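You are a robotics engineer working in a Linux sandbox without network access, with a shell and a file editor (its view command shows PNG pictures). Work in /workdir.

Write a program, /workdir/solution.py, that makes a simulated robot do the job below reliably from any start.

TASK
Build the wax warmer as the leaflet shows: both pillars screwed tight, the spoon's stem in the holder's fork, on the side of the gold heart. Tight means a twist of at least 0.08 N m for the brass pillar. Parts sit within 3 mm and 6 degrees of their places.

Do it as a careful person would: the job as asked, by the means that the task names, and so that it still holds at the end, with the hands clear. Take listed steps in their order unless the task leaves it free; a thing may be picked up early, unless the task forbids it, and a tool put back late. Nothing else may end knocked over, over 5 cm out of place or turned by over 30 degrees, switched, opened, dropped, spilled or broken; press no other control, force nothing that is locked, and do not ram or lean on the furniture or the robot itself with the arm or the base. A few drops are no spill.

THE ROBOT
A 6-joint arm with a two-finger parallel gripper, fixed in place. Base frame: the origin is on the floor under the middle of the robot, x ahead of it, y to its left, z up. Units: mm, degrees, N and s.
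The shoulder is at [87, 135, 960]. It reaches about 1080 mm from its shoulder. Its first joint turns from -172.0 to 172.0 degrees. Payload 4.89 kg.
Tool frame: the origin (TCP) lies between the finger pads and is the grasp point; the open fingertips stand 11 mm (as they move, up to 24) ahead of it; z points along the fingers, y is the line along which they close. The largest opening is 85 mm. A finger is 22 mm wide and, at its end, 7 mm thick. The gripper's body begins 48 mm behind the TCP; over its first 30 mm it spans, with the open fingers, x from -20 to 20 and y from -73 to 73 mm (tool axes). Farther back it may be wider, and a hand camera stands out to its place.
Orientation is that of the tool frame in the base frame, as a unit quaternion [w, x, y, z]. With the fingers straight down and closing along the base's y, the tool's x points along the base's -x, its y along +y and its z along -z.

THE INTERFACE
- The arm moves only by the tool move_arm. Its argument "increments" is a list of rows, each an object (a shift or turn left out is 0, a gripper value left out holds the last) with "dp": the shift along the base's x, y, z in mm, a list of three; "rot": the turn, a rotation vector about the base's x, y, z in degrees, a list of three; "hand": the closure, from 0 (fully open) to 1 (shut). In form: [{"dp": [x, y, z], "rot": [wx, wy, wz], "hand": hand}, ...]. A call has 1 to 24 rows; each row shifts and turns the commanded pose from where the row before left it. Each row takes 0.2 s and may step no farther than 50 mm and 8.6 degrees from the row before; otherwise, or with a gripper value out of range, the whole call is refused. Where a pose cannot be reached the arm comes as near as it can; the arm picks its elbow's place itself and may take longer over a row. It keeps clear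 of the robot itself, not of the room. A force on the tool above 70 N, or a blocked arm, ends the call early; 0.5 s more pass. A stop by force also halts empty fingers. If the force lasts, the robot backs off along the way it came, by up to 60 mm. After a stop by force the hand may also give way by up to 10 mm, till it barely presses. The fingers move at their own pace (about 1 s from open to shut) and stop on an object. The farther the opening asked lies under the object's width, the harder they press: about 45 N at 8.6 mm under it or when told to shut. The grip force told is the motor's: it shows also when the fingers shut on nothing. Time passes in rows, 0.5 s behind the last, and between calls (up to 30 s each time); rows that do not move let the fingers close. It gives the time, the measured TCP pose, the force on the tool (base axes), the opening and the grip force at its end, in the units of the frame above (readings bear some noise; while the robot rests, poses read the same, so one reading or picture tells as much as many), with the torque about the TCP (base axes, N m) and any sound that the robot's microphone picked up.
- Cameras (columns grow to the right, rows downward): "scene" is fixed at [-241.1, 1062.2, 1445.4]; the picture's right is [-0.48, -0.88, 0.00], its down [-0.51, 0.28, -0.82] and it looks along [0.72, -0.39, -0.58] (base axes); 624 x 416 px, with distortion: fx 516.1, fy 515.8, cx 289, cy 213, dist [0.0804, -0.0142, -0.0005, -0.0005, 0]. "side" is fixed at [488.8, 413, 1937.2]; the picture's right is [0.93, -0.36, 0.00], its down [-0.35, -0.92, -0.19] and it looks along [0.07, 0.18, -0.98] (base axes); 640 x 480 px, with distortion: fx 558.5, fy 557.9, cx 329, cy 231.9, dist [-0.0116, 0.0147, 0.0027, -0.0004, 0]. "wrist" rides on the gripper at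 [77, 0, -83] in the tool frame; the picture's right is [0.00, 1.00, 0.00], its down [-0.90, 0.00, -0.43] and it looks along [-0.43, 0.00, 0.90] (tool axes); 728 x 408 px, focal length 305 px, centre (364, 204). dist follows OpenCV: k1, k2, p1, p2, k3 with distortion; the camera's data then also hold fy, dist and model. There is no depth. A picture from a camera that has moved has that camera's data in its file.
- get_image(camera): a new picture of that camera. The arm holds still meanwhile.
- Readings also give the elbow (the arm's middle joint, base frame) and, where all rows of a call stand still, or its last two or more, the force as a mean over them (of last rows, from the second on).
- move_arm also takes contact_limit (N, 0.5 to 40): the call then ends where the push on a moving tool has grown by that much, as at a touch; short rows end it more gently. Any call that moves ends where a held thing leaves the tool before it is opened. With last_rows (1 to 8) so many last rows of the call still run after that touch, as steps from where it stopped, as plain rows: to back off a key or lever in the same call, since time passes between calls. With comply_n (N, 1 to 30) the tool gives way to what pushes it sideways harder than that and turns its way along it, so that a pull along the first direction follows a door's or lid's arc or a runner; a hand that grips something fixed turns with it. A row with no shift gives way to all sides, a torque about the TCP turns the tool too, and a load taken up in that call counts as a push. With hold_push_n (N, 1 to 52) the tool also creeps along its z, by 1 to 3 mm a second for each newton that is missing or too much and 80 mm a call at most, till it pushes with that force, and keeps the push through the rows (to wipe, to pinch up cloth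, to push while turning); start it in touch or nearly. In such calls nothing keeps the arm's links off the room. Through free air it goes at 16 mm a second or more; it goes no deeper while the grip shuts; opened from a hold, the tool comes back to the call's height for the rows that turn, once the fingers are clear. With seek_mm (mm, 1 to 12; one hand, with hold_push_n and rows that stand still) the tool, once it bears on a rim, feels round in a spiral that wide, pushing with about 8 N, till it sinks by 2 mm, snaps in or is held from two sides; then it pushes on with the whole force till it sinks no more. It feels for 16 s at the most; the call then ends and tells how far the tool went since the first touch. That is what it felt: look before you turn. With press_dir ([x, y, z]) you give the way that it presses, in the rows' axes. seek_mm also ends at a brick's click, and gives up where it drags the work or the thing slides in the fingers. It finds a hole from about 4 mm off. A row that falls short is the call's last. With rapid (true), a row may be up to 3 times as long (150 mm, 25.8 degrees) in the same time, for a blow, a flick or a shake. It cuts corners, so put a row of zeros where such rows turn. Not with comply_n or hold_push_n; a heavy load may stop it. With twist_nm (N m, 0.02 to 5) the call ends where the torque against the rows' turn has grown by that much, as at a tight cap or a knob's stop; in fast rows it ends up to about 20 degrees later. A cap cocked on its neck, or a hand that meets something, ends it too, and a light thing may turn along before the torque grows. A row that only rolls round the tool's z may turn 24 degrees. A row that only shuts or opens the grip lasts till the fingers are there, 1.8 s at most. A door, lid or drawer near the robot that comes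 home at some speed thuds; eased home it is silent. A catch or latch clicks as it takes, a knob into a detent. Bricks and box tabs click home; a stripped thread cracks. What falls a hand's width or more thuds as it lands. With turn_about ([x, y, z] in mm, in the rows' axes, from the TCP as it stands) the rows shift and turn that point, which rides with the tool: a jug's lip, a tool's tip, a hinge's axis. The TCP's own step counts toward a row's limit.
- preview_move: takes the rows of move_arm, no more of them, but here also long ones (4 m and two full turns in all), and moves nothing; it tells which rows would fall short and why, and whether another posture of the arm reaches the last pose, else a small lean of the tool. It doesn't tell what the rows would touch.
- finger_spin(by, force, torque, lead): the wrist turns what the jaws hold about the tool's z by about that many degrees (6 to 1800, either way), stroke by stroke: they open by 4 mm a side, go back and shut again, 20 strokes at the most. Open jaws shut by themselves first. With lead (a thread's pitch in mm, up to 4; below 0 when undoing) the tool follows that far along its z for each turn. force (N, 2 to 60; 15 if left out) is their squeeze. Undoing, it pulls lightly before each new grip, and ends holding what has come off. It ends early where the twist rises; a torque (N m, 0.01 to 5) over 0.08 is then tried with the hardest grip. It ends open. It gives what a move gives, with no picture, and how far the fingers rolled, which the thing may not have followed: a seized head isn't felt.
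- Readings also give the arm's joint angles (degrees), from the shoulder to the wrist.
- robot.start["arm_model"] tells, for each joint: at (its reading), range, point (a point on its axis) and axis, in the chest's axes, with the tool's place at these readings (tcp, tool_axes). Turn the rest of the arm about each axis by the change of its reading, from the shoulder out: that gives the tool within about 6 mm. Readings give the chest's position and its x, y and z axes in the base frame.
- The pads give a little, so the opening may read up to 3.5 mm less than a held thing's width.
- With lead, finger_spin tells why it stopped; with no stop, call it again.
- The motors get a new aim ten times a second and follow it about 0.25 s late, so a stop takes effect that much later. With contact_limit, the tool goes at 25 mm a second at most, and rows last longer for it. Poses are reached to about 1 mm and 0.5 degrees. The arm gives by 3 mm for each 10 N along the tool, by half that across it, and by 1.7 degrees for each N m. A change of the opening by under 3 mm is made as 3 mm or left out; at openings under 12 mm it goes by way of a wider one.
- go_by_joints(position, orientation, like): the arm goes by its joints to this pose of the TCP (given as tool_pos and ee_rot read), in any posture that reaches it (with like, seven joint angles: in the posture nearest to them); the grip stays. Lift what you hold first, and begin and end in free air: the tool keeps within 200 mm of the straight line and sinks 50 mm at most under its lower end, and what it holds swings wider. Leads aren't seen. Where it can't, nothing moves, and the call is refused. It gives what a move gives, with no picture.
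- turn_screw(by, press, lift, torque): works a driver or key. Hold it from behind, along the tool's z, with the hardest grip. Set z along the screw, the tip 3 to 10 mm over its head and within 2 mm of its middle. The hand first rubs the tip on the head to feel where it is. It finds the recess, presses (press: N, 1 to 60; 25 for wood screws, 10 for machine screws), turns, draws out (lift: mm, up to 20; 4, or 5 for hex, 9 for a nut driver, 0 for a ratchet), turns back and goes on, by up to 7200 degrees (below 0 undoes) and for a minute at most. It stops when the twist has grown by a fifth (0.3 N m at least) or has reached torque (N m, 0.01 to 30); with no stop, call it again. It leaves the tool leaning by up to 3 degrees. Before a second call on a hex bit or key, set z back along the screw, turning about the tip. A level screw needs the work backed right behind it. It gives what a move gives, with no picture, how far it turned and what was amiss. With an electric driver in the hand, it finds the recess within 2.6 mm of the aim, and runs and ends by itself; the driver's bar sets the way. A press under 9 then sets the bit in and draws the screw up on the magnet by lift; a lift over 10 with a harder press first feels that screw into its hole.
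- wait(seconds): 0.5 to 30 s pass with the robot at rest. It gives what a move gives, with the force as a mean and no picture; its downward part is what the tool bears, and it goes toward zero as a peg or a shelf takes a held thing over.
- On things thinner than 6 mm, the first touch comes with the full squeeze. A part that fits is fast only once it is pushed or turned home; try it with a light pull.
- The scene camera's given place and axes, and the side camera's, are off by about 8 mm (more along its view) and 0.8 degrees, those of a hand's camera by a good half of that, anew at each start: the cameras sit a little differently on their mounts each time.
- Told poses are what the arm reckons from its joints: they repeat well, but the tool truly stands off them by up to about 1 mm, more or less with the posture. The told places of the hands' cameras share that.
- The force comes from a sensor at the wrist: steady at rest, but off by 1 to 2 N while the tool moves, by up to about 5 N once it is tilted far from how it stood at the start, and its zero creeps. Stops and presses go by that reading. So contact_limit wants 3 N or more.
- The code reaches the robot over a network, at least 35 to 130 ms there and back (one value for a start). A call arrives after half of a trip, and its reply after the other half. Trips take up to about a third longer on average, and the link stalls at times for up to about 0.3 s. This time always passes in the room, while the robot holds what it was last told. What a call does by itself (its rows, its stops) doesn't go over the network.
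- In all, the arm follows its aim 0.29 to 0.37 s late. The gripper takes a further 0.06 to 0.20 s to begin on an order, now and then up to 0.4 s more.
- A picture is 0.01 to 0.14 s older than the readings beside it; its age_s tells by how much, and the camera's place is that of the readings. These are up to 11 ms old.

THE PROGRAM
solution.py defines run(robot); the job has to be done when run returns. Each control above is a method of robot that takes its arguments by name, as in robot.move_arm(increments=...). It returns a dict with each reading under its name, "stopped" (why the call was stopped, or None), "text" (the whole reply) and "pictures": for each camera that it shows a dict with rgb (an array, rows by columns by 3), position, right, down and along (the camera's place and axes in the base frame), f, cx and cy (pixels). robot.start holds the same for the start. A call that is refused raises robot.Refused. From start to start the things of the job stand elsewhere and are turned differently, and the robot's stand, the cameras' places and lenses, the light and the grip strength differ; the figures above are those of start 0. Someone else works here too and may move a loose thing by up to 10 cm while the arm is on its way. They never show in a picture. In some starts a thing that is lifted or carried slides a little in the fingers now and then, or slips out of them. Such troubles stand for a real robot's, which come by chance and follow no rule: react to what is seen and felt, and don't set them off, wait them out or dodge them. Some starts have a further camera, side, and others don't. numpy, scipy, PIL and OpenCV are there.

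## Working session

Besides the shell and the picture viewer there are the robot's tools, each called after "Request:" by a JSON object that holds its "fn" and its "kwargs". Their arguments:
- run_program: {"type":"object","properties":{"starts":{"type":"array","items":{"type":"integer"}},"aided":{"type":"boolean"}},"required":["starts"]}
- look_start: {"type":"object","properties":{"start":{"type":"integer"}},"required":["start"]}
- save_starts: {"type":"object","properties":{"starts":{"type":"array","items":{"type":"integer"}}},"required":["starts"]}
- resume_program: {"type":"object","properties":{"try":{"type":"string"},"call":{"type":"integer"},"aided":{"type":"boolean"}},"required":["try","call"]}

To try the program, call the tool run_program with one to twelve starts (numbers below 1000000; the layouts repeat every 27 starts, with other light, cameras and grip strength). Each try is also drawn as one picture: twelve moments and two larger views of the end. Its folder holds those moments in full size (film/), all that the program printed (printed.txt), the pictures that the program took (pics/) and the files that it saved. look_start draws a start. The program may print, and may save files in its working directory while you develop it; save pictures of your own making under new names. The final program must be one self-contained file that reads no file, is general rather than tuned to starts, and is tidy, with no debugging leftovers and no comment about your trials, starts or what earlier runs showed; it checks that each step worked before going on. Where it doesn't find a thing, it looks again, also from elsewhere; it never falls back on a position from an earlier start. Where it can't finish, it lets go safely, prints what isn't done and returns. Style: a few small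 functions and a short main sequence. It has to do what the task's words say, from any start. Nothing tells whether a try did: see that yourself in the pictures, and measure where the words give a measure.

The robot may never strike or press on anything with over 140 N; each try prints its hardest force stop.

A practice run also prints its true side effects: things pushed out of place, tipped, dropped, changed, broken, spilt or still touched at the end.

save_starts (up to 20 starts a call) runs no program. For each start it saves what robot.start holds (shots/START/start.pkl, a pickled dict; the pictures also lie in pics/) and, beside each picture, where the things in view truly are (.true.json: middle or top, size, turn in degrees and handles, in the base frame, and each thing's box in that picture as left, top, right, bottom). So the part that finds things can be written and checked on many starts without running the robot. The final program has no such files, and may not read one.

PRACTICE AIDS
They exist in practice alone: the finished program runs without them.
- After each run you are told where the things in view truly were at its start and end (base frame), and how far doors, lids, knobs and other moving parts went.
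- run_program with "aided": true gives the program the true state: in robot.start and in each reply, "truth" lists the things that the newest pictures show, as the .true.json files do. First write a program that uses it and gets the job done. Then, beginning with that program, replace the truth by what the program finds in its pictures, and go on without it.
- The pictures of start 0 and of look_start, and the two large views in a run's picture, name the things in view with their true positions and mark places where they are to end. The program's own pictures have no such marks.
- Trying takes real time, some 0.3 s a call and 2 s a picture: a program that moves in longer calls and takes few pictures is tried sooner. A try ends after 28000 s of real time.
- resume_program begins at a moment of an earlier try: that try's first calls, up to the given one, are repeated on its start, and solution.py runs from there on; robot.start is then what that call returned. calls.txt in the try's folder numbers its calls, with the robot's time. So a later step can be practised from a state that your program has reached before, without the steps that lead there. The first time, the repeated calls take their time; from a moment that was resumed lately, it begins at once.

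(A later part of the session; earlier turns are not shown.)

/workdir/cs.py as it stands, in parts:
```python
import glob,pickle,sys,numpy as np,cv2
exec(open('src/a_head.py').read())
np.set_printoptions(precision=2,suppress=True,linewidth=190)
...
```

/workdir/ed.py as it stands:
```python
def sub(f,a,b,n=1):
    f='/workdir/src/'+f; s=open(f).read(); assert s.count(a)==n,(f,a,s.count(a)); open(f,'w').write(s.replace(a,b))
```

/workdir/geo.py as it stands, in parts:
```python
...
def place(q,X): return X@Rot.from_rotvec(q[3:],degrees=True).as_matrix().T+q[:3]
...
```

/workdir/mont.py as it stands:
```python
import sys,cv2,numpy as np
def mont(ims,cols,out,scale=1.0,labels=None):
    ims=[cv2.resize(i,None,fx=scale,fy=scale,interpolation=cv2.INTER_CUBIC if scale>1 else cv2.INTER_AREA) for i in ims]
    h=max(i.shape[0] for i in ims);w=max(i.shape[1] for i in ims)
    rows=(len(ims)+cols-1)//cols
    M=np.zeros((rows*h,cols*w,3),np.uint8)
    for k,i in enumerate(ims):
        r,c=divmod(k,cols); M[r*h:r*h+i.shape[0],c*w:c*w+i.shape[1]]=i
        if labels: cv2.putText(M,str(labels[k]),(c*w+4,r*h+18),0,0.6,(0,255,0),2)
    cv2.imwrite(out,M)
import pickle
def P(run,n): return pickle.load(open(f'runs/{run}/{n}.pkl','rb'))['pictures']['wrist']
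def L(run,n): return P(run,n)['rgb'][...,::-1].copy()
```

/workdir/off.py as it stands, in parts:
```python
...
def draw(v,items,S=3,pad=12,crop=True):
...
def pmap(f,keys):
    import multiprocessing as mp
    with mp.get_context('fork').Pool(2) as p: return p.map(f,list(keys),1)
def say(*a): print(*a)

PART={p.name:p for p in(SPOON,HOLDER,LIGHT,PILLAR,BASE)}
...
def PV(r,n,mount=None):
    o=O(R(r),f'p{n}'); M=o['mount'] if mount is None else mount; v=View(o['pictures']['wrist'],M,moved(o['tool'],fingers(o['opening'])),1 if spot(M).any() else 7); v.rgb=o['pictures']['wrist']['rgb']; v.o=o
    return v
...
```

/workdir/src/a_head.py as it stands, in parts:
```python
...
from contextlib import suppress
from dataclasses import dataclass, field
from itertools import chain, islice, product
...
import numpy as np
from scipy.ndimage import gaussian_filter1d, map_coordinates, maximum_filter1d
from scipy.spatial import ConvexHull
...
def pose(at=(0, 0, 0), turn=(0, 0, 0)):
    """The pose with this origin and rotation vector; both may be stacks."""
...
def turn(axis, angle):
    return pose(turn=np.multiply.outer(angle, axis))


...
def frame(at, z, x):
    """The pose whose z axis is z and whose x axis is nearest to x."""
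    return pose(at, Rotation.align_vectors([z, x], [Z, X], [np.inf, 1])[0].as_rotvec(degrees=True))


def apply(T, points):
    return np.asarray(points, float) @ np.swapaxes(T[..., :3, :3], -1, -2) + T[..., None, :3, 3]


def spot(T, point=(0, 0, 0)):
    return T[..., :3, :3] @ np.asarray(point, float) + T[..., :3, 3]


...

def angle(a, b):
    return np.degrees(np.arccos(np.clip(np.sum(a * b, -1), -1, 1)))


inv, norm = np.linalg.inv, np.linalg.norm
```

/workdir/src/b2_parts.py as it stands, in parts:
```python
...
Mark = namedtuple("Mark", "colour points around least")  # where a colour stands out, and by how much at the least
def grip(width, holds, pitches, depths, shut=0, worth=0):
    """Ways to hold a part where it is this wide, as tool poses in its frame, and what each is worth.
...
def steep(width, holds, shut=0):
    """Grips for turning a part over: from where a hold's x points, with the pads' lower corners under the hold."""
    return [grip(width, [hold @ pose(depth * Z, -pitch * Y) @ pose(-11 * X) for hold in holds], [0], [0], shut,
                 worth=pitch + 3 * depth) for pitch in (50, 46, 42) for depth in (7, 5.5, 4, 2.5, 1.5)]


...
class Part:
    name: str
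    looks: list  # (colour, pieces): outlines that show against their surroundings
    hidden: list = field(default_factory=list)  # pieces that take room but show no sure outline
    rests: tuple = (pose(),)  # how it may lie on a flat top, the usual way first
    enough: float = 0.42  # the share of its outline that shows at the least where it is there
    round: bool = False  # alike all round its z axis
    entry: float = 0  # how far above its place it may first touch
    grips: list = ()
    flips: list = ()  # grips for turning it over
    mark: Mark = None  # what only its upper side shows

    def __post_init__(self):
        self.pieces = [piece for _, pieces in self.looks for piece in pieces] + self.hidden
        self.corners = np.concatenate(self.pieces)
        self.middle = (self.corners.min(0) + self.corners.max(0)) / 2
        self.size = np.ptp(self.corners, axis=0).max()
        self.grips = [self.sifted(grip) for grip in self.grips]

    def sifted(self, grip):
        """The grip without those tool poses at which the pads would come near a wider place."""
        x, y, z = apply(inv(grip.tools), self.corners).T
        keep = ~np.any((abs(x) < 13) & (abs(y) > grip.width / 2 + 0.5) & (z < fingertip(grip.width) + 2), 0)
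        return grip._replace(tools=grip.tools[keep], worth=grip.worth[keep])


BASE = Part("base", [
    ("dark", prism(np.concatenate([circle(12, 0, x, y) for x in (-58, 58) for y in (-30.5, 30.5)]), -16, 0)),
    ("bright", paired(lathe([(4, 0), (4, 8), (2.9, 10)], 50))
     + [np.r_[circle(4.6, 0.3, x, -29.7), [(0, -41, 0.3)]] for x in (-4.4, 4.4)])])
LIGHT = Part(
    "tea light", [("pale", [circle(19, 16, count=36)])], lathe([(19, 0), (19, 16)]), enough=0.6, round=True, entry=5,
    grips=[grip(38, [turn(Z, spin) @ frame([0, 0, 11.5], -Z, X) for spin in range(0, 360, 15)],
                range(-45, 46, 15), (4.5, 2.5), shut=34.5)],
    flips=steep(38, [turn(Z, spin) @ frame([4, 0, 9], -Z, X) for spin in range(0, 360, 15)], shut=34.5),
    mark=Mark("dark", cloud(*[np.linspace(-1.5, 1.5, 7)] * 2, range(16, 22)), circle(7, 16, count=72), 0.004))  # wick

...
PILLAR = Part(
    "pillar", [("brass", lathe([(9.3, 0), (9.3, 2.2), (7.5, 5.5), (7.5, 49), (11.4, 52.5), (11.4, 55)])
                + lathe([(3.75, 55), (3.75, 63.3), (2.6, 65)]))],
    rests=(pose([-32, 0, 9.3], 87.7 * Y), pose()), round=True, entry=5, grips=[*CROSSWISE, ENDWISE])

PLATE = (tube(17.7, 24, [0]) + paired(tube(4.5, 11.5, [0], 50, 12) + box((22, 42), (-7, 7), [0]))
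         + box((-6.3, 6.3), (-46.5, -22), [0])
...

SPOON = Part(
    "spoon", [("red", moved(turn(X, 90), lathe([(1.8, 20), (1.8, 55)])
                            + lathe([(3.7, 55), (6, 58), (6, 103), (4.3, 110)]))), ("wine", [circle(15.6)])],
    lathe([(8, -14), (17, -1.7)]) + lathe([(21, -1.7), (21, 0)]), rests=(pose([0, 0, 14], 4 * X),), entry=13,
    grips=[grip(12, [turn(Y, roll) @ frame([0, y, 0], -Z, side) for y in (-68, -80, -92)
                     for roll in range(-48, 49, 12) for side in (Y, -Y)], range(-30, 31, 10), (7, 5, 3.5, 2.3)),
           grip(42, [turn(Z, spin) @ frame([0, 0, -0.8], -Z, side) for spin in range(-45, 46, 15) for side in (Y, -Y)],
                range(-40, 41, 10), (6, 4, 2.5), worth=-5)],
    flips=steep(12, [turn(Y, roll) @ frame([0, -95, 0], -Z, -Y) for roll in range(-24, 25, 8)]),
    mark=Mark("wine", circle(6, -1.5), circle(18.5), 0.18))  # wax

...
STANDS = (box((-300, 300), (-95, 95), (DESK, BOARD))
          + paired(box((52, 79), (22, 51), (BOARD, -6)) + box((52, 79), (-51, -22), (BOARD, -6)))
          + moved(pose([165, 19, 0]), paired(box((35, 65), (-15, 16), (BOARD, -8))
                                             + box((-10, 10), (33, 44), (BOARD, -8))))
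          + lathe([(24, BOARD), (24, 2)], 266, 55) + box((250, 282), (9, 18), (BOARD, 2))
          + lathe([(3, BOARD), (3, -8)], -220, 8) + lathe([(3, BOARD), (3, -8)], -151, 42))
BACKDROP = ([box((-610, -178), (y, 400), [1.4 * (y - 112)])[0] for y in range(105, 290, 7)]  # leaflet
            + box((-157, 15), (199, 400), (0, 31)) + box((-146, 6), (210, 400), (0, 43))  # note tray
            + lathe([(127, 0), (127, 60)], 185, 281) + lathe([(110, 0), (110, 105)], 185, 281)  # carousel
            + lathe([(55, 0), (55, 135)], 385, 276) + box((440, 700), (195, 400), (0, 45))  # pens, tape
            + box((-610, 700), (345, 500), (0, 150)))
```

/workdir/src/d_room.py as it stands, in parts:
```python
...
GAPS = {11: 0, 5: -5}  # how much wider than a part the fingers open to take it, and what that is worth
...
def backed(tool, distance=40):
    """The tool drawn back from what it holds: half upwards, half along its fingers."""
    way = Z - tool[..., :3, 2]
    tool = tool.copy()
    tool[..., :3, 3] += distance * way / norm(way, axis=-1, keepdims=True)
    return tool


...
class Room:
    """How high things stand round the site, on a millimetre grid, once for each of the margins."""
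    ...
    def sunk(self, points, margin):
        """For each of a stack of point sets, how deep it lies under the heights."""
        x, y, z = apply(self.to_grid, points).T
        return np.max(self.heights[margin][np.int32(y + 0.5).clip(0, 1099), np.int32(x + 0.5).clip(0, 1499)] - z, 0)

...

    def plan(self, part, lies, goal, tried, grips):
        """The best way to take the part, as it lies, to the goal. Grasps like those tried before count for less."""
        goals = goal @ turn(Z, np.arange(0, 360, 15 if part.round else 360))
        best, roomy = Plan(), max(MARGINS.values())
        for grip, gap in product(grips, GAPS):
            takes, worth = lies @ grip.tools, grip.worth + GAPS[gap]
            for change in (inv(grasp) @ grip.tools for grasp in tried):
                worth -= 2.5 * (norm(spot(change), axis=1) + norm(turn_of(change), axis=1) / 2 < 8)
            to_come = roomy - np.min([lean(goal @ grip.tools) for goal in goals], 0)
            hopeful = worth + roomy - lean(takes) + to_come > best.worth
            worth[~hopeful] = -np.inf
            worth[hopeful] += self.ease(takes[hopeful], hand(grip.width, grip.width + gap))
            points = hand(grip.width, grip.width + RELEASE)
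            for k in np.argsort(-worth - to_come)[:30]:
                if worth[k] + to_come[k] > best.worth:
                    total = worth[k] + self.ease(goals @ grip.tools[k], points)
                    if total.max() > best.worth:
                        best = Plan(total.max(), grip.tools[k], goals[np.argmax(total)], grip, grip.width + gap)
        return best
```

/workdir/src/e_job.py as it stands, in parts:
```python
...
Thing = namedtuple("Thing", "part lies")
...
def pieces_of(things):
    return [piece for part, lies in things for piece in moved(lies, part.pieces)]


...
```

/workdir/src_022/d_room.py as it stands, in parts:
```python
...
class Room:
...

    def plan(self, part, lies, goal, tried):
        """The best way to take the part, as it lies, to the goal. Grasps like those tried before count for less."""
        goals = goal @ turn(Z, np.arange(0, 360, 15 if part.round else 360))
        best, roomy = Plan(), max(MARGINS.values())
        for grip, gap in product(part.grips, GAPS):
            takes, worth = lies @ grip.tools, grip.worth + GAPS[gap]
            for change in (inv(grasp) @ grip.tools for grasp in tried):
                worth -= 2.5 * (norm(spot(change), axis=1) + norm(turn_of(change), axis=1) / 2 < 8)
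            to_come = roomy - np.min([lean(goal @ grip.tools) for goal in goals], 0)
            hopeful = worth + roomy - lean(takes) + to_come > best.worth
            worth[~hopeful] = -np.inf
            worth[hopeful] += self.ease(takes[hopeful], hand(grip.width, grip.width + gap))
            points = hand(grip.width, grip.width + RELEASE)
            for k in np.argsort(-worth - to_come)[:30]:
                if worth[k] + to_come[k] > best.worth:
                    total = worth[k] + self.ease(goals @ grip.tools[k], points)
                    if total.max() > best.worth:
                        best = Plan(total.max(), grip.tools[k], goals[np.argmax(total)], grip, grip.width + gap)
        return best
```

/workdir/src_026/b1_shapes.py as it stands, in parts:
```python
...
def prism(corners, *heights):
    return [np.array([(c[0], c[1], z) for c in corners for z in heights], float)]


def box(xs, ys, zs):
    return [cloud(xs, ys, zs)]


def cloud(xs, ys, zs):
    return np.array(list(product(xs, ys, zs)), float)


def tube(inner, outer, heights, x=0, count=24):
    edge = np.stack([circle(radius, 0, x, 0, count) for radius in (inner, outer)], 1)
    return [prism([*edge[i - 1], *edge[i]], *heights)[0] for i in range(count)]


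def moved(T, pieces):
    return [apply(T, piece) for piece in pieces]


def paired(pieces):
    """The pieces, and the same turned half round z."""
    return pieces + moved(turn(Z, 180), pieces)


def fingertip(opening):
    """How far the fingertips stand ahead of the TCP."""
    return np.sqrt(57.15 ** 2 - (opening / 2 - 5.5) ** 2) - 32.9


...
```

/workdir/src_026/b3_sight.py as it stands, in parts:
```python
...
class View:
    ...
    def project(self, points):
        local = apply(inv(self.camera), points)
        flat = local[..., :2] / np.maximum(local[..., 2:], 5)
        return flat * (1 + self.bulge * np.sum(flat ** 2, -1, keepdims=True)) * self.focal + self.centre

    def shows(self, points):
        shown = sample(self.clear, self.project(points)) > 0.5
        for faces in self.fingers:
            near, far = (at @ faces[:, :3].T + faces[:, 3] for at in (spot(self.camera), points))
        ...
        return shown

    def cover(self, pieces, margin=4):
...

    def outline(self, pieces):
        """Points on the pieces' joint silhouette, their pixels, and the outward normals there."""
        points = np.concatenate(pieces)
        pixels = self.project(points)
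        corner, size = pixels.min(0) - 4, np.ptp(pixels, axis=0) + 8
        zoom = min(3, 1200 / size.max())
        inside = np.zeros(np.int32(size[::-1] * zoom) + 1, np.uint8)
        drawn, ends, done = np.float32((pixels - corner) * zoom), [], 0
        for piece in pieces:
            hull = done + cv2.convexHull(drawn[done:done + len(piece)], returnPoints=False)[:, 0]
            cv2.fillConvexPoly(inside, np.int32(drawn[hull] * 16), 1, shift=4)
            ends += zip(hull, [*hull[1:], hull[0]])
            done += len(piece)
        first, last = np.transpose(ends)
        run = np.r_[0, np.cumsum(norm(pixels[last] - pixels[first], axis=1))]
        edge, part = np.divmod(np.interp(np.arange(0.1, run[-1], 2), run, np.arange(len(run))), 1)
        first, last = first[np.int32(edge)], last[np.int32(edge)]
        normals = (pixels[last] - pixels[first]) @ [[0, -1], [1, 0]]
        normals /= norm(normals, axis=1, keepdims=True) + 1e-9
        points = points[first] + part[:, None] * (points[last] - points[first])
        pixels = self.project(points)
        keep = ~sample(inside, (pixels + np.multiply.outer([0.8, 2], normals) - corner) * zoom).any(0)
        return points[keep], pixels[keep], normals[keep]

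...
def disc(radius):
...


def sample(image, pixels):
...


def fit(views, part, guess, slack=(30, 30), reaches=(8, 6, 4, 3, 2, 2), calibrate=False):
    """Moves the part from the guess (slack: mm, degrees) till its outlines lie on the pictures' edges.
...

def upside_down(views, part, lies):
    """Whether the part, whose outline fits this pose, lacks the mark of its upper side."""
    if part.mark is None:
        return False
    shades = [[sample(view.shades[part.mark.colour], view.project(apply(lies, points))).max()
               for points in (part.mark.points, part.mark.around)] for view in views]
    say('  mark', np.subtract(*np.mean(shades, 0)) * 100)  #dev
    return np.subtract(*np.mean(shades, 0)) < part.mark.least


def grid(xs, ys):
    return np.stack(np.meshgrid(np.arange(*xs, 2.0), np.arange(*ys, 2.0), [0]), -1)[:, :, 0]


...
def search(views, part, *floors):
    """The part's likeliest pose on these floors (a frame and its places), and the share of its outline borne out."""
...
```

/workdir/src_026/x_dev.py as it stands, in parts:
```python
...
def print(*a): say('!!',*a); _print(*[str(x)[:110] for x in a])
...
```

View /workdir/v/a.png

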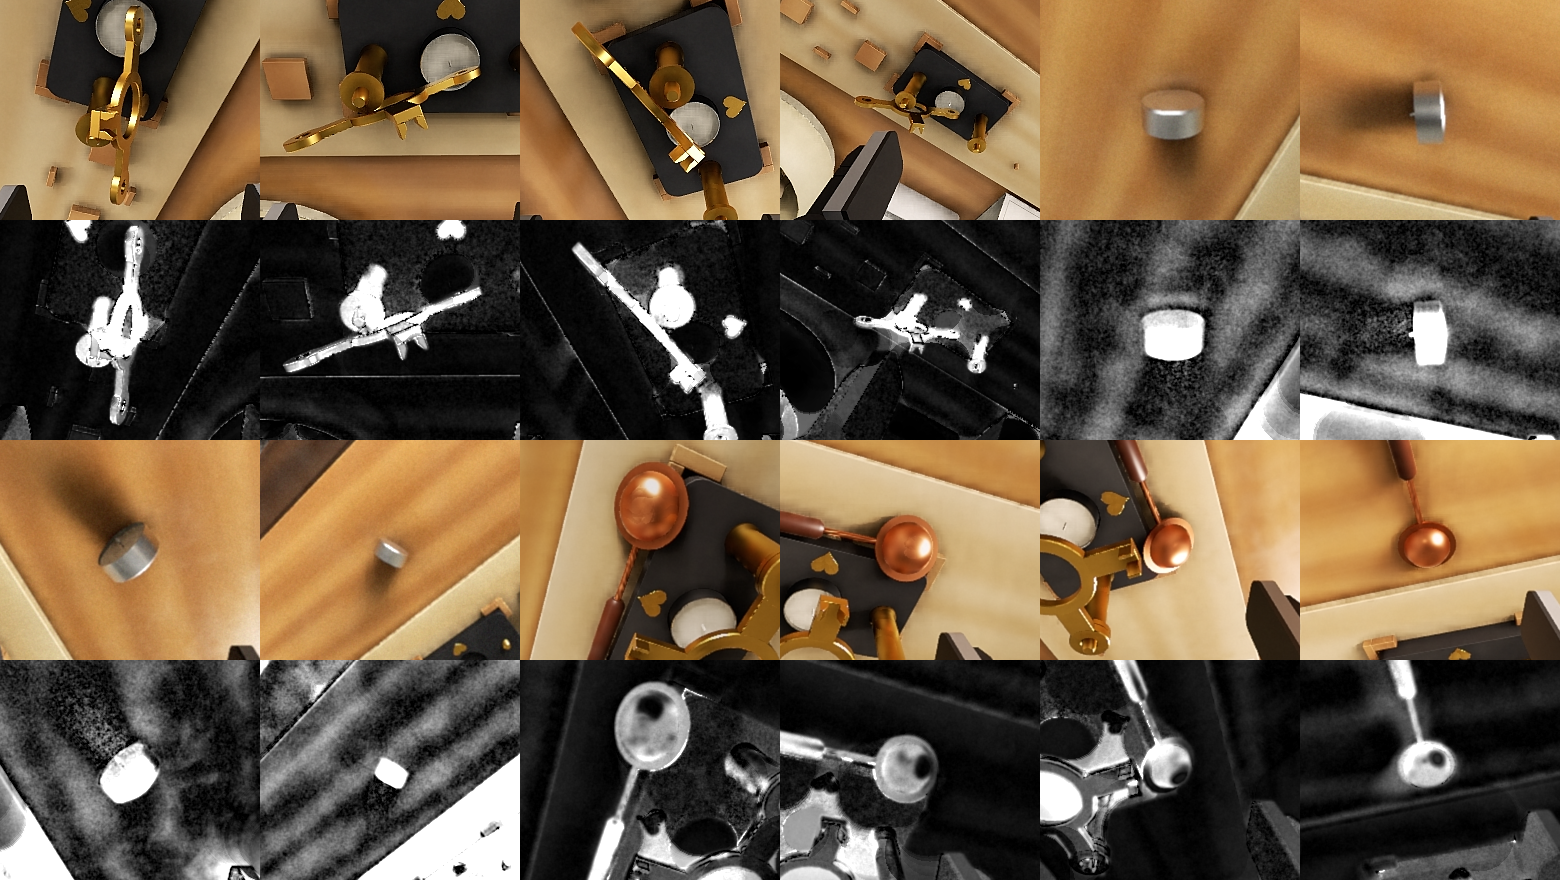

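```bash
cd /workdir; cat > t30.py <<'EOF'
from off import *
from scipy.ndimage import gaussian_filter
from dataclasses import replace
def plate(*h): return (tube(17.7, 24, h) + paired(tube(4.5, 11.5, h, 50, 12) + box((22, 42), (-7, 7), h))
         + box((-6.3, 6.3), (-46.5, -22), h)
         + prism([(-5, 22), (5, 22), (-8.8, 32), (8.8, 32), (-5.6, 40.7), (5.6, 40.7), (0, 46.4)], *h))
SOLID={'holder':Part('holder',[('brass',plate(0,5)+moved(pose([0, -43.7, 0]), paired(box((3, 6.3), (-2.8, 2.8), (0, 12)))))]),
 'tea light':Part('tea light',[('pale',LIGHT.hidden)],round=True),'spoon':Part('spoon',[('red',SPOON.looks[0][1]+SPOON.hidden)]),'pillar':PILLAR}
def tumbles(views,part,near,room,count=20000,seed=0):
    cells=near+np.moveaxis(np.mgrid[-120:120:3,-120:120:3,-60:90:3],0,-1)
    votes=[]
    for view in views:
        shade=cv2.morphologyEx(view.shades[part.looks[0][0]],cv2.MORPH_TOPHAT,disc(35))
        votes.append(np.where(view.shows(cells),np.clip(sample(shade,view.project(cells))/0.25,0.1,1),0.5))
    hull=np.prod(votes,0)**(2/len(views))*(room.sunk(cells.reshape(-1,1,3),1)<0).reshape(cells.shape[:3])
    random=np.random.default_rng(seed)
    inner=random.permutation(np.concatenate([0.8*p+0.2*p.mean(0) for p in part.pieces]))[:80]-part.middle
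    at=cells.reshape(-1,3)[random.choice(hull.size,count,p=hull.ravel()**2/np.sum(hull**2))]
    T=pose(at+random.normal(0,8,(count,3)),Rotation.random(count,random).as_rotvec(degrees=True))
    for spread in np.geomspace(8,1,8):
        blurred=gaussian_filter(hull,spread/6)
        fill=lambda T:map_coordinates(blurred,(apply(T,inner)-cells[0,0,0]).T/3,order=1).mean(0)
        score=fill(T); keep=np.argsort(-score)[:len(T)//2]; T,score=T[keep],score[keep]
        for _ in range(int(24/spread)):
            shaken=T@pose(*random.normal(0,[[[spread/2]],[[spread*60/part.size*1.5]]],(2,len(T),3)))
            new=fill(shaken); T=np.where((new>score)[:,None,None],shaken,T); score=np.maximum(new,score)
    out=[]
    for k in np.argsort(-score):
        if all(norm(apply(T[k],inner)-apply(o,inner),axis=1).mean()>6 for o,_ in out): out.append((T[k],score[k]))
    return [(t@pose(-part.middle),s) for t,s in out[:8]]
def case(r,ns,name,near=None):
    views=[PV(r,n) for n in ns]; o=views[-1].o; part=SOLID[name]
    built=[Thing(PART[a],T) for a,T in o['built']]
    tr=[t for v in views for t in v.o['truth'] if name in t['name'] and (name!='spoon' or 'holder' not in t['name'])][-1]
    room=Room(None,o['site'],moved(o['site'],STANDS+BACKDROP+BASE.pieces)+pieces_of(built))
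    views=[v.cover(pieces_of([b for b in built if b.part is not LIGHT]),1) for v in views]
    near=np.array(tr['centre'])+[15,-15,0]; near[2]=o['site'][2,3]+20
    t=time.time(); c=tumbles(views,part,near,room); t1=time.time()-t; res=[]
    for T,s in c:
        F,sup=fit(views,part,T,(10,15),(5,4,3,2,2)); res.append((sup,s,F))
    print(r,ns[-1],name,'true tilt',tr['tilt'],'t %.1f %.1f'%(t1,time.time()-t-t1),' | '.join('%.2f/%.2f e%.0f t%.0f'%(sup,s,norm(spot(F,part.middle)-tr['centre']),angle(F[:3,2],Z)) for sup,s,F in res),flush=True)
    F=max(res,key=lambda r:r[0]+r[1])[2]
    return [draw(v,[(part,F)],2) for v in views[-3:]]
if __name__=='__main__':
    C=[('027_start37',range(106,114),'holder'),('027_start37',range(111,114),'holder'),('027_start37',range(103,106),'holder'),('027_start29',range(43,46),'tea light'),('027_start29',range(38,46),'tea light'),
       ('027_start31',range(100,103),'spoon'),('027_start31',range(104,107),'spoon'),('027_start31',range(95,103),'spoon')]
    ims=sum(pmap(lambda c:0,[]) or [case(*c) for c in C],[])
    mont([cv2.resize(i,None,fx=min(1,250/max(i.shape[:2])),fy=min(1,250/max(i.shape[:2]))) for i in ims],6,'v/a.png')
EOF
python3 t30.py
```

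```text
027_start37 113 holder true tilt 74 t 5.1 0.9 0.74/0.69 e7 t106 | 0.77/0.68 e2 t73 | 0.79/0.68 e2 t73 | 0.75/0.64 e1 t73 | 0.73/0.64 e2 t73 | 0.70/0.63 e7 t107 | 0.59/0.63 e5 t73 | 0.63/0.62 e2 t73
027_start37 113 holder true tilt 74 t 2.5 0.4 0.78/0.74 e1 t73 | 0.74/0.74 e7 t107 | 0.76/0.71 e2 t73 | 0.74/0.71 e1 t73 | 0.80/0.71 e6 t107 | 0.79/0.70 e1 t73 | 0.79/0.69 e1 t73 | 0.74/0.69 e1 t73
027_start37 105 holder true tilt 74 t 2.4 0.4 0.73/0.76 e7 t107 | 0.79/0.75 e1 t73 | 0.73/0.74 e1 t74 | 0.75/0.72 e7 t106 | 0.79/0.72 e1 t73 | 0.72/0.72 e7 t107 | 0.63/0.71 e3 t73 | 0.63/0.71 e4 t73
027_start29 45 tea light true tilt 90 t 2.3 0.1 0.80/0.99 e2 t90 | 0.79/0.99 e2 t90 | 0.81/0.99 e2 t90 | 0.79/0.99 e2 t90 | 0.81/0.99 e2 t90 | 0.81/0.99 e2 t90 | 0.79/0.99 e2 t90 | 0.80/0.99 e2 t90
027_start29 45 tea light true tilt 90 t 5.1 0.3 0.23/0.83 e141 t151 | 0.23/0.83 e141 t29 | 0.23/0.83 e140 t151 | 0.23/0.83 e141 t28 | 0.22/0.83 e140 t27 | 0.23/0.83 e141 t151 | 0.22/0.82 e141 t152 | 0.24/0.82 e141 t29
027_start31 102 spoon true tilt 150 t 2.7 0.2 0.76/0.76 e2 t153 | 0.79/0.74 e6 t28 | 0.67/0.73 e5 t159 | 0.28/0.72 e30 t101 | 0.05/0.71 e73 t49 | 0.56/0.70 e3 t82 | 0.07/0.69 e82 t131 | 0.32/0.69 e22 t78
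027_start31 106 spoon true tilt 175 t 2.6 0.2 0.90/0.82 e2 t174 | 0.88/0.74 e6 t5 | 0.70/0.74 e5 t123 | 0.86/0.72 e6 t5 | 0.26/0.72 e31 t73 | 0.15/0.72 e32 t84 | 0.18/0.72 e34 t136 | 0.70/0.71 e2 t141
027_start31 102 spoon true tilt 150 t 5.5 0.5 0.28/0.65 e28 t105 | 0.09/0.63 e71 t45 | 0.27/0.63 e27 t74 | 0.08/0.62 e72 t67 | 0.29/0.62 e25 t84 | 0.21/0.62 e36 t131 | 0.20/0.62 e31 t47 | 0.51/0.62 e4 t82
```

View /workdir/v/a.png

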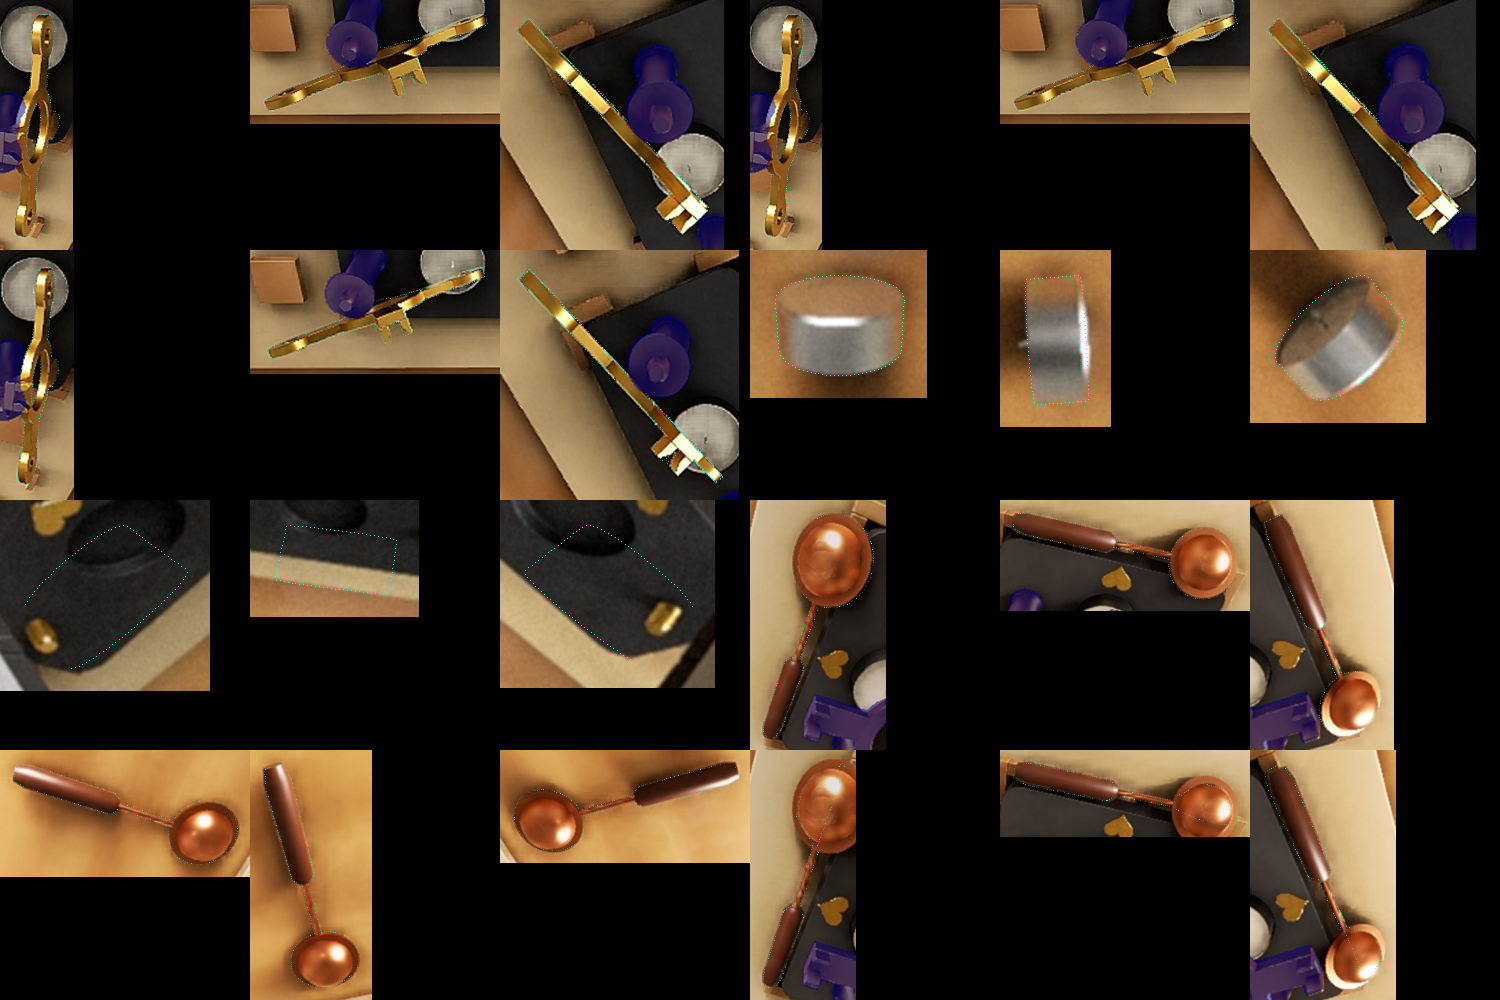

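```bash
cd /workdir; cat > t31.py <<'EOF'
from t30 import *
views=[PV('027_start37',n) for n in (111,112,113)]; o=views[-1].o; part=SOLID['holder']
built=[Thing(PART[a],T) for a,T in o['built']]
room=Room(None,o['site'],moved(o['site'],STANDS+BACKDROP+BASE.pieces)+pieces_of(built))
views=[v.cover(pieces_of([b for b in built if b.part is not LIGHT]),1) for v in views]
T=tumbles(views,part,np.array([600,676,795.]),room)[0][0]
ims=[]
for S in (pose(),turn(Z,180),pose(5*Z,180*X),pose(5*Z,180*Y)):
    F,s=fit(views,part,T@S,(10,15),(5,4,3,2,2)); print(s,spot(F,part.middle),F[:3,1],F[:3,2])
    if F[2,1]<0:
        for v in views:
            im=draw(v,[(part,F)],5,crop=False); c=(v.project(apply(F,[[0,-40,5]]))[0]*5).astype(int); ims.append(im[c[1]-200:c[1]+200,c[0]-230:c[0]+230])
mont(ims,3,'v/a.png')
EOF
python3 t31.py
```

```text
0.7797387193514568 [601.22 676.35 818.18] [ 0.46  0.08 -0.89] [0.4  0.87 0.29]
0.73079345245169 [601.3  676.34 818.41] [-0.45 -0.09  0.89] [0.4  0.87 0.29]
0.741371596465696 [598.55 670.2  816.03] [-0.45 -0.08  0.89] [-0.4  -0.87 -0.29]
0.7828205519792985 [598.34 670.28 816.39] [ 0.46  0.08 -0.89] [-0.41 -0.87 -0.29]
```

View /workdir/v/a.png

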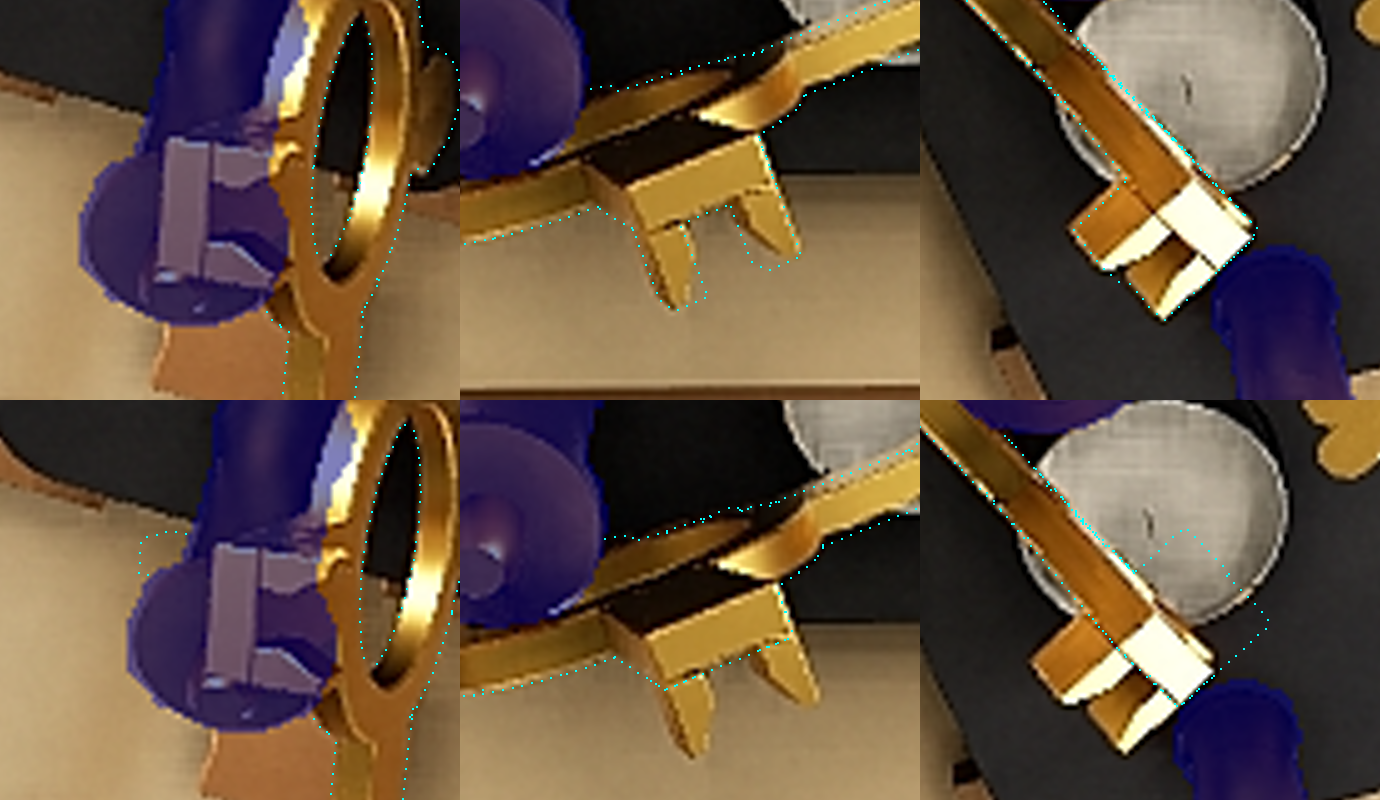

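```bash
cd /workdir; cp -r src src_027; cat > /tmp/e3.py <<'EOF'
from ed import sub
sub('a_head.py','from dataclasses import dataclass, field','from dataclasses import dataclass, field, replace')
sub('a_head.py','from scipy.ndimage import gaussian_filter1d,','from scipy.ndimage import gaussian_filter, gaussian_filter1d,')
sub('a_head.py','''def angle(a, b):''','''def unit(vectors):
    return vectors / (norm(vectors, axis=-1, keepdims=True) + 1e-9)


def angle(a, b):''')
sub('b3_sight.py','''        normals = (pixels[last] - pixels[first]) @ [[0, -1], [1, 0]]
        normals /= norm(normals, axis=1, keepdims=True) + 1e-9
''','''        normals = unit((pixels[last] - pixels[first]) @ [[0, -1], [1, 0]])
''')
sub('d_room.py','''    way = Z - tool[..., :3, 2]
    tool = tool.copy()
    tool[..., :3, 3] += distance * way / norm(way, axis=-1, keepdims=True)
''','''    tool = tool.copy()
    tool[..., :3, 3] += distance * unit(Z - tool[..., :3, 2])
''')
sub('d_room.py','def plan(self, part, lies, goal, tried, grips):','def plan(self, part, lies, goal, tried):')
sub('d_room.py','product(grips, GAPS)','product(part.grips, GAPS)')

# parts
sub('b2_parts.py','''    """Grips for turning a part over: from where a hold's x points, with the pads' lower corners under the hold."""
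    return [grip(width, [hold @ pose(depth * Z, -pitch * Y) @ pose(-11 * X) for hold in holds], [0], [0], shut,
                 worth=pitch + 3 * depth) for pitch in (50, 46, 42) for depth in (7, 5.5, 4, 2.5, 1.5)]
''','''    """Grips for a part that lies upside down: from where a hold's x points, with the pads' corners past the hold."""
    return [grip(width, [hold @ pose(depth * Z, -pitch * Y) @ pose(-11 * X) for hold in holds], [0], [0], shut,
                 worth=2 * depth) for pitch in (50, 46, 42) for depth in (7, 5.5, 4, 2.5, 1.5)]


def righting(grip):
    """The grip, worth the less the farther the hand would have to lean to lay the part the right way up."""
    tilt = angle(grip.tools[:, :3, 2], -Z)
    return grip._replace(worth=grip.worth - 0.1 * tilt - 0.5 * np.maximum(tilt - 100, 0))
''')
sub('b2_parts.py','''    flips: list = ()  # grips for turning it over
''','''    rescues: list = ()  # grips for when it has fallen over
''')
sub('b2_parts.py','''        self.grips = [self.sifted(grip) for grip in self.grips]
''','''        self.grips = [self.sifted(grip) for grip in self.grips]
        self.fallen = self  # the same part at any attitude, known by its whole silhouette
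        if self.rescues:
            self.fallen = replace(self, looks=[(self.looks[0][0], self.pieces)], hidden=[],
                                  grips=map(righting, self.rescues), rescues=())
''')
sub('b2_parts.py','''        """The grip without those tool poses at which the pads would come near a wider place."""
        x, y, z = apply(inv(grip.tools), self.corners).T
        keep = ~np.any((abs(x) < 13) & (abs(y) > grip.width / 2 + 0.5) & (z < fingertip(grip.width) + 2), 0)
''','''        """The grip without those tool poses at which the pads would meet a wider place, or the palm the part."""
        x, y, z = apply(inv(grip.tools), self.corners).T
        wider = (abs(x) < 13) & (abs(y) > grip.width / 2 + 0.5) & (z < fingertip(grip.width) + 2)
        keep = ~np.any(wider | (abs(x) < 25) & (z < -40), 0)
''')
sub('b2_parts.py','''BASE = Part("base", [''','''ALL_ROUND = range(0, 360, 15)

BASE = Part("base", [''')
sub('b2_parts.py','''    grips=[grip(38, [turn(Z, spin) @ frame([0, 0, 11.5], -Z, X) for spin in range(0, 360, 15)],
                range(-45, 46, 15), (4.5, 2.5), shut=34.5)],
    flips=steep(38, [turn(Z, spin) @ frame([4, 0, 9], -Z, X) for spin in range(0, 360, 15)], shut=34.5),
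''','''    grips=[grip(38, turn(Z, ALL_ROUND) @ frame([0, 0, 11.5], -Z, X), range(-45, 46, 15), (4.5, 2.5), shut=34.5)],
    rescues=[grip(38, turn(Z, ALL_ROUND) @ frame([0, 0, 9], -Z, X), ALL_ROUND, (5, 2.5), shut=34.5),
             *steep(38, turn(Z, ALL_ROUND) @ frame([4, 0, 7], Z, X), shut=34.5)],
''')
s=open('/workdir/src/b2_parts.py').read()
a=s.index('PLATE = ('); b=s.index('SPOON = Part(')
s=s[:a]+'''
def plate(*heights):
    """The holder's ring, eyes, fork arm and leaf."""
    leaf = (-5, 22), (5, 22), (-8.8, 32), (8.8, 32), (-5.6, 40.7), (5.6, 40.7), (0, 46.4)
    return (tube(17.7, 24, heights) + paired(tube(4.5, 11.5, heights, 50, 12) + box((22, 42), (-7, 7), heights))
            + box((-6.3, 6.3), (-46.5, -22), heights) + prism(leaf, *heights))


PRONG = np.r_[cloud((2.8, 6.3), (-2.8, 2.8), (0, 8)), cloud((5.3, 6.3), (-2.8, 2.8), [12])]
RING = turn(Z, range(45, 360, 90)) @ frame([0, 0, 2.5], -Z, X)
EYES = [turn(Z, half) @ pose(50 * X, spin * Z) @ frame([0, 0, 2.5], -Z, side)
        for half in (0, 180) for spin in (0, -20, 20) for side in (X, -X)]
HOLDER = Part(
    "holder", [("brass", plate(5))], plate(0, 5) + moved(pose(-43.7 * Y), paired([PRONG])), entry=10,
    grips=[grip(48, RING, range(-24, 25, 8), (6, 4, 2, 1)), grip(23, EYES, range(-32, 33, 8), (6, 4, 2), worth=-6)],
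    rescues=[grip(48, RING, ALL_ROUND, (6, 2)), grip(23, EYES, ALL_ROUND, (6, 2)),
             grip(12.6, [frame([0, -42, 3], -Z, side) for side in (Y, -Y)], ALL_ROUND, (8, 5, 2)),
             grip(5, [frame([x, y, 2.5], X, side) for x, y in ((50, 0), (-50, 0), (0, 37)) for side in (Y, -Y)],
                  ALL_ROUND, (8, 4), worth=-3),
             *steep(23, [frame([50 * side, 0, 2.5], Z, side * X) for side in (1, -1)])],
    mark=Mark("wine", *(cloud((-3.5, -2, 2, 3.5), (y - 1.5, y, y + 1.5), [5]) for y in (-42, -31)), 0.035))  # fork


def handle(rolls):
    return [turn(Y, roll) @ frame([0, y, 0], -Z, side) for y in (-68, -80, -92) for roll in rolls for side in (Y, -Y)]


'''+s[b:]
open('/workdir/src/b2_parts.py','w').write(s)
sub('b2_parts.py','''    grips=[grip(12, [turn(Y, roll) @ frame([0, y, 0], -Z, side) for y in (-68, -80, -92)
                     for roll in range(-48, 49, 12) for side in (Y, -Y)], range(-30, 31, 10), (7, 5, 3.5, 2.3)),
''','''    grips=[grip(12, handle(range(-48, 49, 12)), range(-30, 31, 10), (7, 5, 3.5, 2.3)),
''')
sub('b2_parts.py','''    flips=steep(12, [turn(Y, roll) @ frame([0, -95, 0], -Z, -Y) for roll in range(-24, 25, 8)]),
''','''    rescues=[grip(12, handle(ALL_ROUND), range(-75, 76, 15), (6, 3)),
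             *steep(12, turn(Y, range(-24, 25, 8)) @ frame([0, -95, 0], Z, -Y))],
''')

# sight
s=open('/workdir/src/b3_sight.py').read()
a=s.index('def upside_down('); b=s.index('def grid(')
s=s[:a]+'''def marked(views, part, lies):
    """1 if the mark of the part's upper side shows at this pose, -1 if it should but does not, else 0."""
    views = [view for view in views if angle(lies[:3, 2], unit(spot(view.camera) - spot(lies))) < 78]
    if part.mark is None or not views:
        return 0
    shades = [[sample(view.shades[part.mark.colour], view.project(apply(lies, points))).max()
               for points in (part.mark.points, part.mark.around)] for view in views]
    say('  mark', np.subtract(*np.mean(shades, 0)) * 100, len(views))  #dev
    return np.sign(np.subtract(*np.mean(shades, 0)) - part.mark.least)


'''+s[b:]+'''

def tumbles(views, part, cells, free, count=20000):
    """Yields poses at any attitude, the best first, and how fully the part's colour fills them in all the pictures.

    The cells are a block of points 3 mm apart, of which only the free ones count.
    """
    votes = [np.where(view.shows(cells), np.clip(sample(cv2.morphologyEx(
        view.shades[part.looks[0][0]], cv2.MORPH_TOPHAT, disc(35)), view.project(cells)) / 0.25, 0.1, 1), 0.5)
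        for view in views]
    hull, random = np.prod(votes, 0) ** (2 / len(views)) * free, np.random.default_rng(0)
    inner = random.permutation(np.concatenate([0.8 * piece + 0.2 * piece.mean(0) for piece in part.pieces]))[:80]
    middles = random.choice(cells.reshape(-1, 3), count, p=hull.ravel() ** 2 / np.sum(hull ** 2))
    poses = pose(random.normal(middles, 8), Rotation.random(count, random).as_rotvec(degrees=True)) @ pose(-part.middle)
    for spread in np.geomspace(8, 1, 8):
        blurred = gaussian_filter(hull, spread / 6)
        fill = lambda poses: map_coordinates(blurred, (apply(poses, inner) - cells[0, 0, 0]).T / 3, order=1).mean(0)
        poses = poses[np.argsort(-fill(poses))[:len(poses) // 2]]
        for _ in range(int(24 / spread)):
            shift, swing = random.normal(0, spread, (2, len(poses), 3))
            shaken = poses @ pose(part.middle + shift / 2, swing * 90 / part.size) @ pose(-part.middle)
            poses = np.where((fill(shaken) > fill(poses))[:, None, None], shaken, poses)
    while len(poses):
        best = poses[np.argmax(fill(poses))]
        yield best, fill(best[None])[0]
        poses = poses[norm(apply(poses, inner) - apply(best, inner), axis=-1).mean(1) > 6]


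def search_fallen(views, part, cells, free):
    """The part's likeliest pose at any attitude, and the share of its silhouette that is borne out."""
    found = []
    for guess, fill in islice(tumbles(views, part, cells, free), 10):
        lies, support = fit(views, part, guess, (10, 15), (5, 4, 3, 2, 2))
        found.append((support + fill + 0.06 * marked(views, part, lies), lies, support))
    return max(found, key=lambda entry: entry[0])[1:]
'''
open('/workdir/src/b3_sight.py','w').write(s)
EOF
python3 /tmp/e3.py; cat > t32.py <<'EOF'
from off import *
import off
off.say=lambda *a:None
def cases(pat):
    out=[]
    for d in sorted(glob.glob('/workdir/runs/'+pat)):
        seen=set()
        for l in open(d+'/log.txt'):
            m=re.search(r'/p(\d+)\]   inspect (\D+) ([\d.]+) e\[(.*?)\] tilt (\d+)/(\d+)',l)
            if m and m[2]!='pillar' and int(m[6])>35 and norm(np.array(m[4].split(),float))<40: out.append((os.path.basename(d),int(m[1]),m[2],float(m[3]),int(m[5])))
    return out
def case(k):
    r,n,name,s0,t0=k
    views=[PV(r,i) for i in (n-2,n-1,n)]; o=views[-1].o; part=PART[name].fallen
    built=[Thing(PART[a],T) for a,T in o['built']]
    tr=[t for v in views for t in v.o['truth'] if name in t['name'] and (name!='spoon' or 'holder' not in t['name'])][-1]
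    room=Room(None,o['site'],moved(o['site'],STANDS+BACKDROP+BASE.pieces)+pieces_of(built))
    views=[v.cover(pieces_of([b for b in built if b.part is not LIGHT]),1) for v in views]
    near=np.array(tr['centre'])+[15,-15,0]; near[2]=o['site'][2,3]
    cells=near+np.moveaxis(np.mgrid[-120:120:3,-120:120:3,-27:120:3],0,-1)
    t=time.time(); T,s=search_fallen(views,part,cells,room.sunk(cells[...,None,:].reshape(-1,1,3),1).reshape(cells.shape[:3])<0)
    return '%s %d %s ord %.2f t%d | solid %.2f e%s tilt %.0f/%d z%s mark %d  %.1fs'%(r,n,name,s0,t0,s,(spot(T,part.middle)-tr['centre']).round(1),angle(T[:3,2],Z),tr['tilt'],T[:2,2].round(1),marked(views,part,T),time.time()-t)
if __name__=='__main__':
    C=cases('02[2-7]_start*'); print(len(C))
    from collections import Counter
    c=Counter(); D=[]
    for k in C:
        c[k[0],k[2]]+=1
        if c[k[0],k[2]]<=4: D.append(k)
    for l in pmap(case,D): print(l)
EOF
python3 t32.py
```

```text
Traceback (most recent call last):
  File "/workdir/t32.py", line 24, in <module>
    C=cases('02[2-7]_start*'); print(len(C))
  File "/workdir/t32.py", line 8, in cases
    for l in open(d+'/log.txt'):
             ~~~~^^^^^^^^^^^^^^
FileNotFoundError: [Errno 2] No such file or directory: '/workdir/runs/023_start5/log.txt'
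```

```bash
cd /workdir; sed -i "s#        seen=set()#        if not os.path.exists(d+'/log.txt'): continue#" t32.py; time python3 t32.py
```

```text
88multiprocessing.pool.RemoteTraceback: 
"""
Traceback (most recent call last):
  File "/workdir/t32.py", line 16, in case
    tr=[t for v in views for t in v.o['truth'] if name in t['name'] and (name!='spoon' or 'holder' not in t['name'])][-1]
       ~~~~~~~~~~~~~~~~~~~~~~~~~~~~~~~~~~~~~~~~~~~~~~~~~~~~~~~~~~~~~~~~~~~~~~~~~~~~~~~~~~~~~~~~~~~~~~~~~~~~~~~~~~~~~~^^^^
IndexError: list index out of range
"""

The above exception was the direct cause of the following exception:

Traceback (most recent call last):
  File "/workdir/t32.py", line 30, in <module>
    for l in pmap(case,D): print(l)
             ~~~~^^^^^^^^
  File "/workdir/off.py", line 34, in pmap
    with mp.get_context('fork').Pool(2) as p: return p.map(f,list(keys),1)
                                                     ~~~~~^^^^^^^^^^^^^^^^
IndexError: list index out of range

real	1m55.851s
user	3m39.146s
sys	0m7.605s
```

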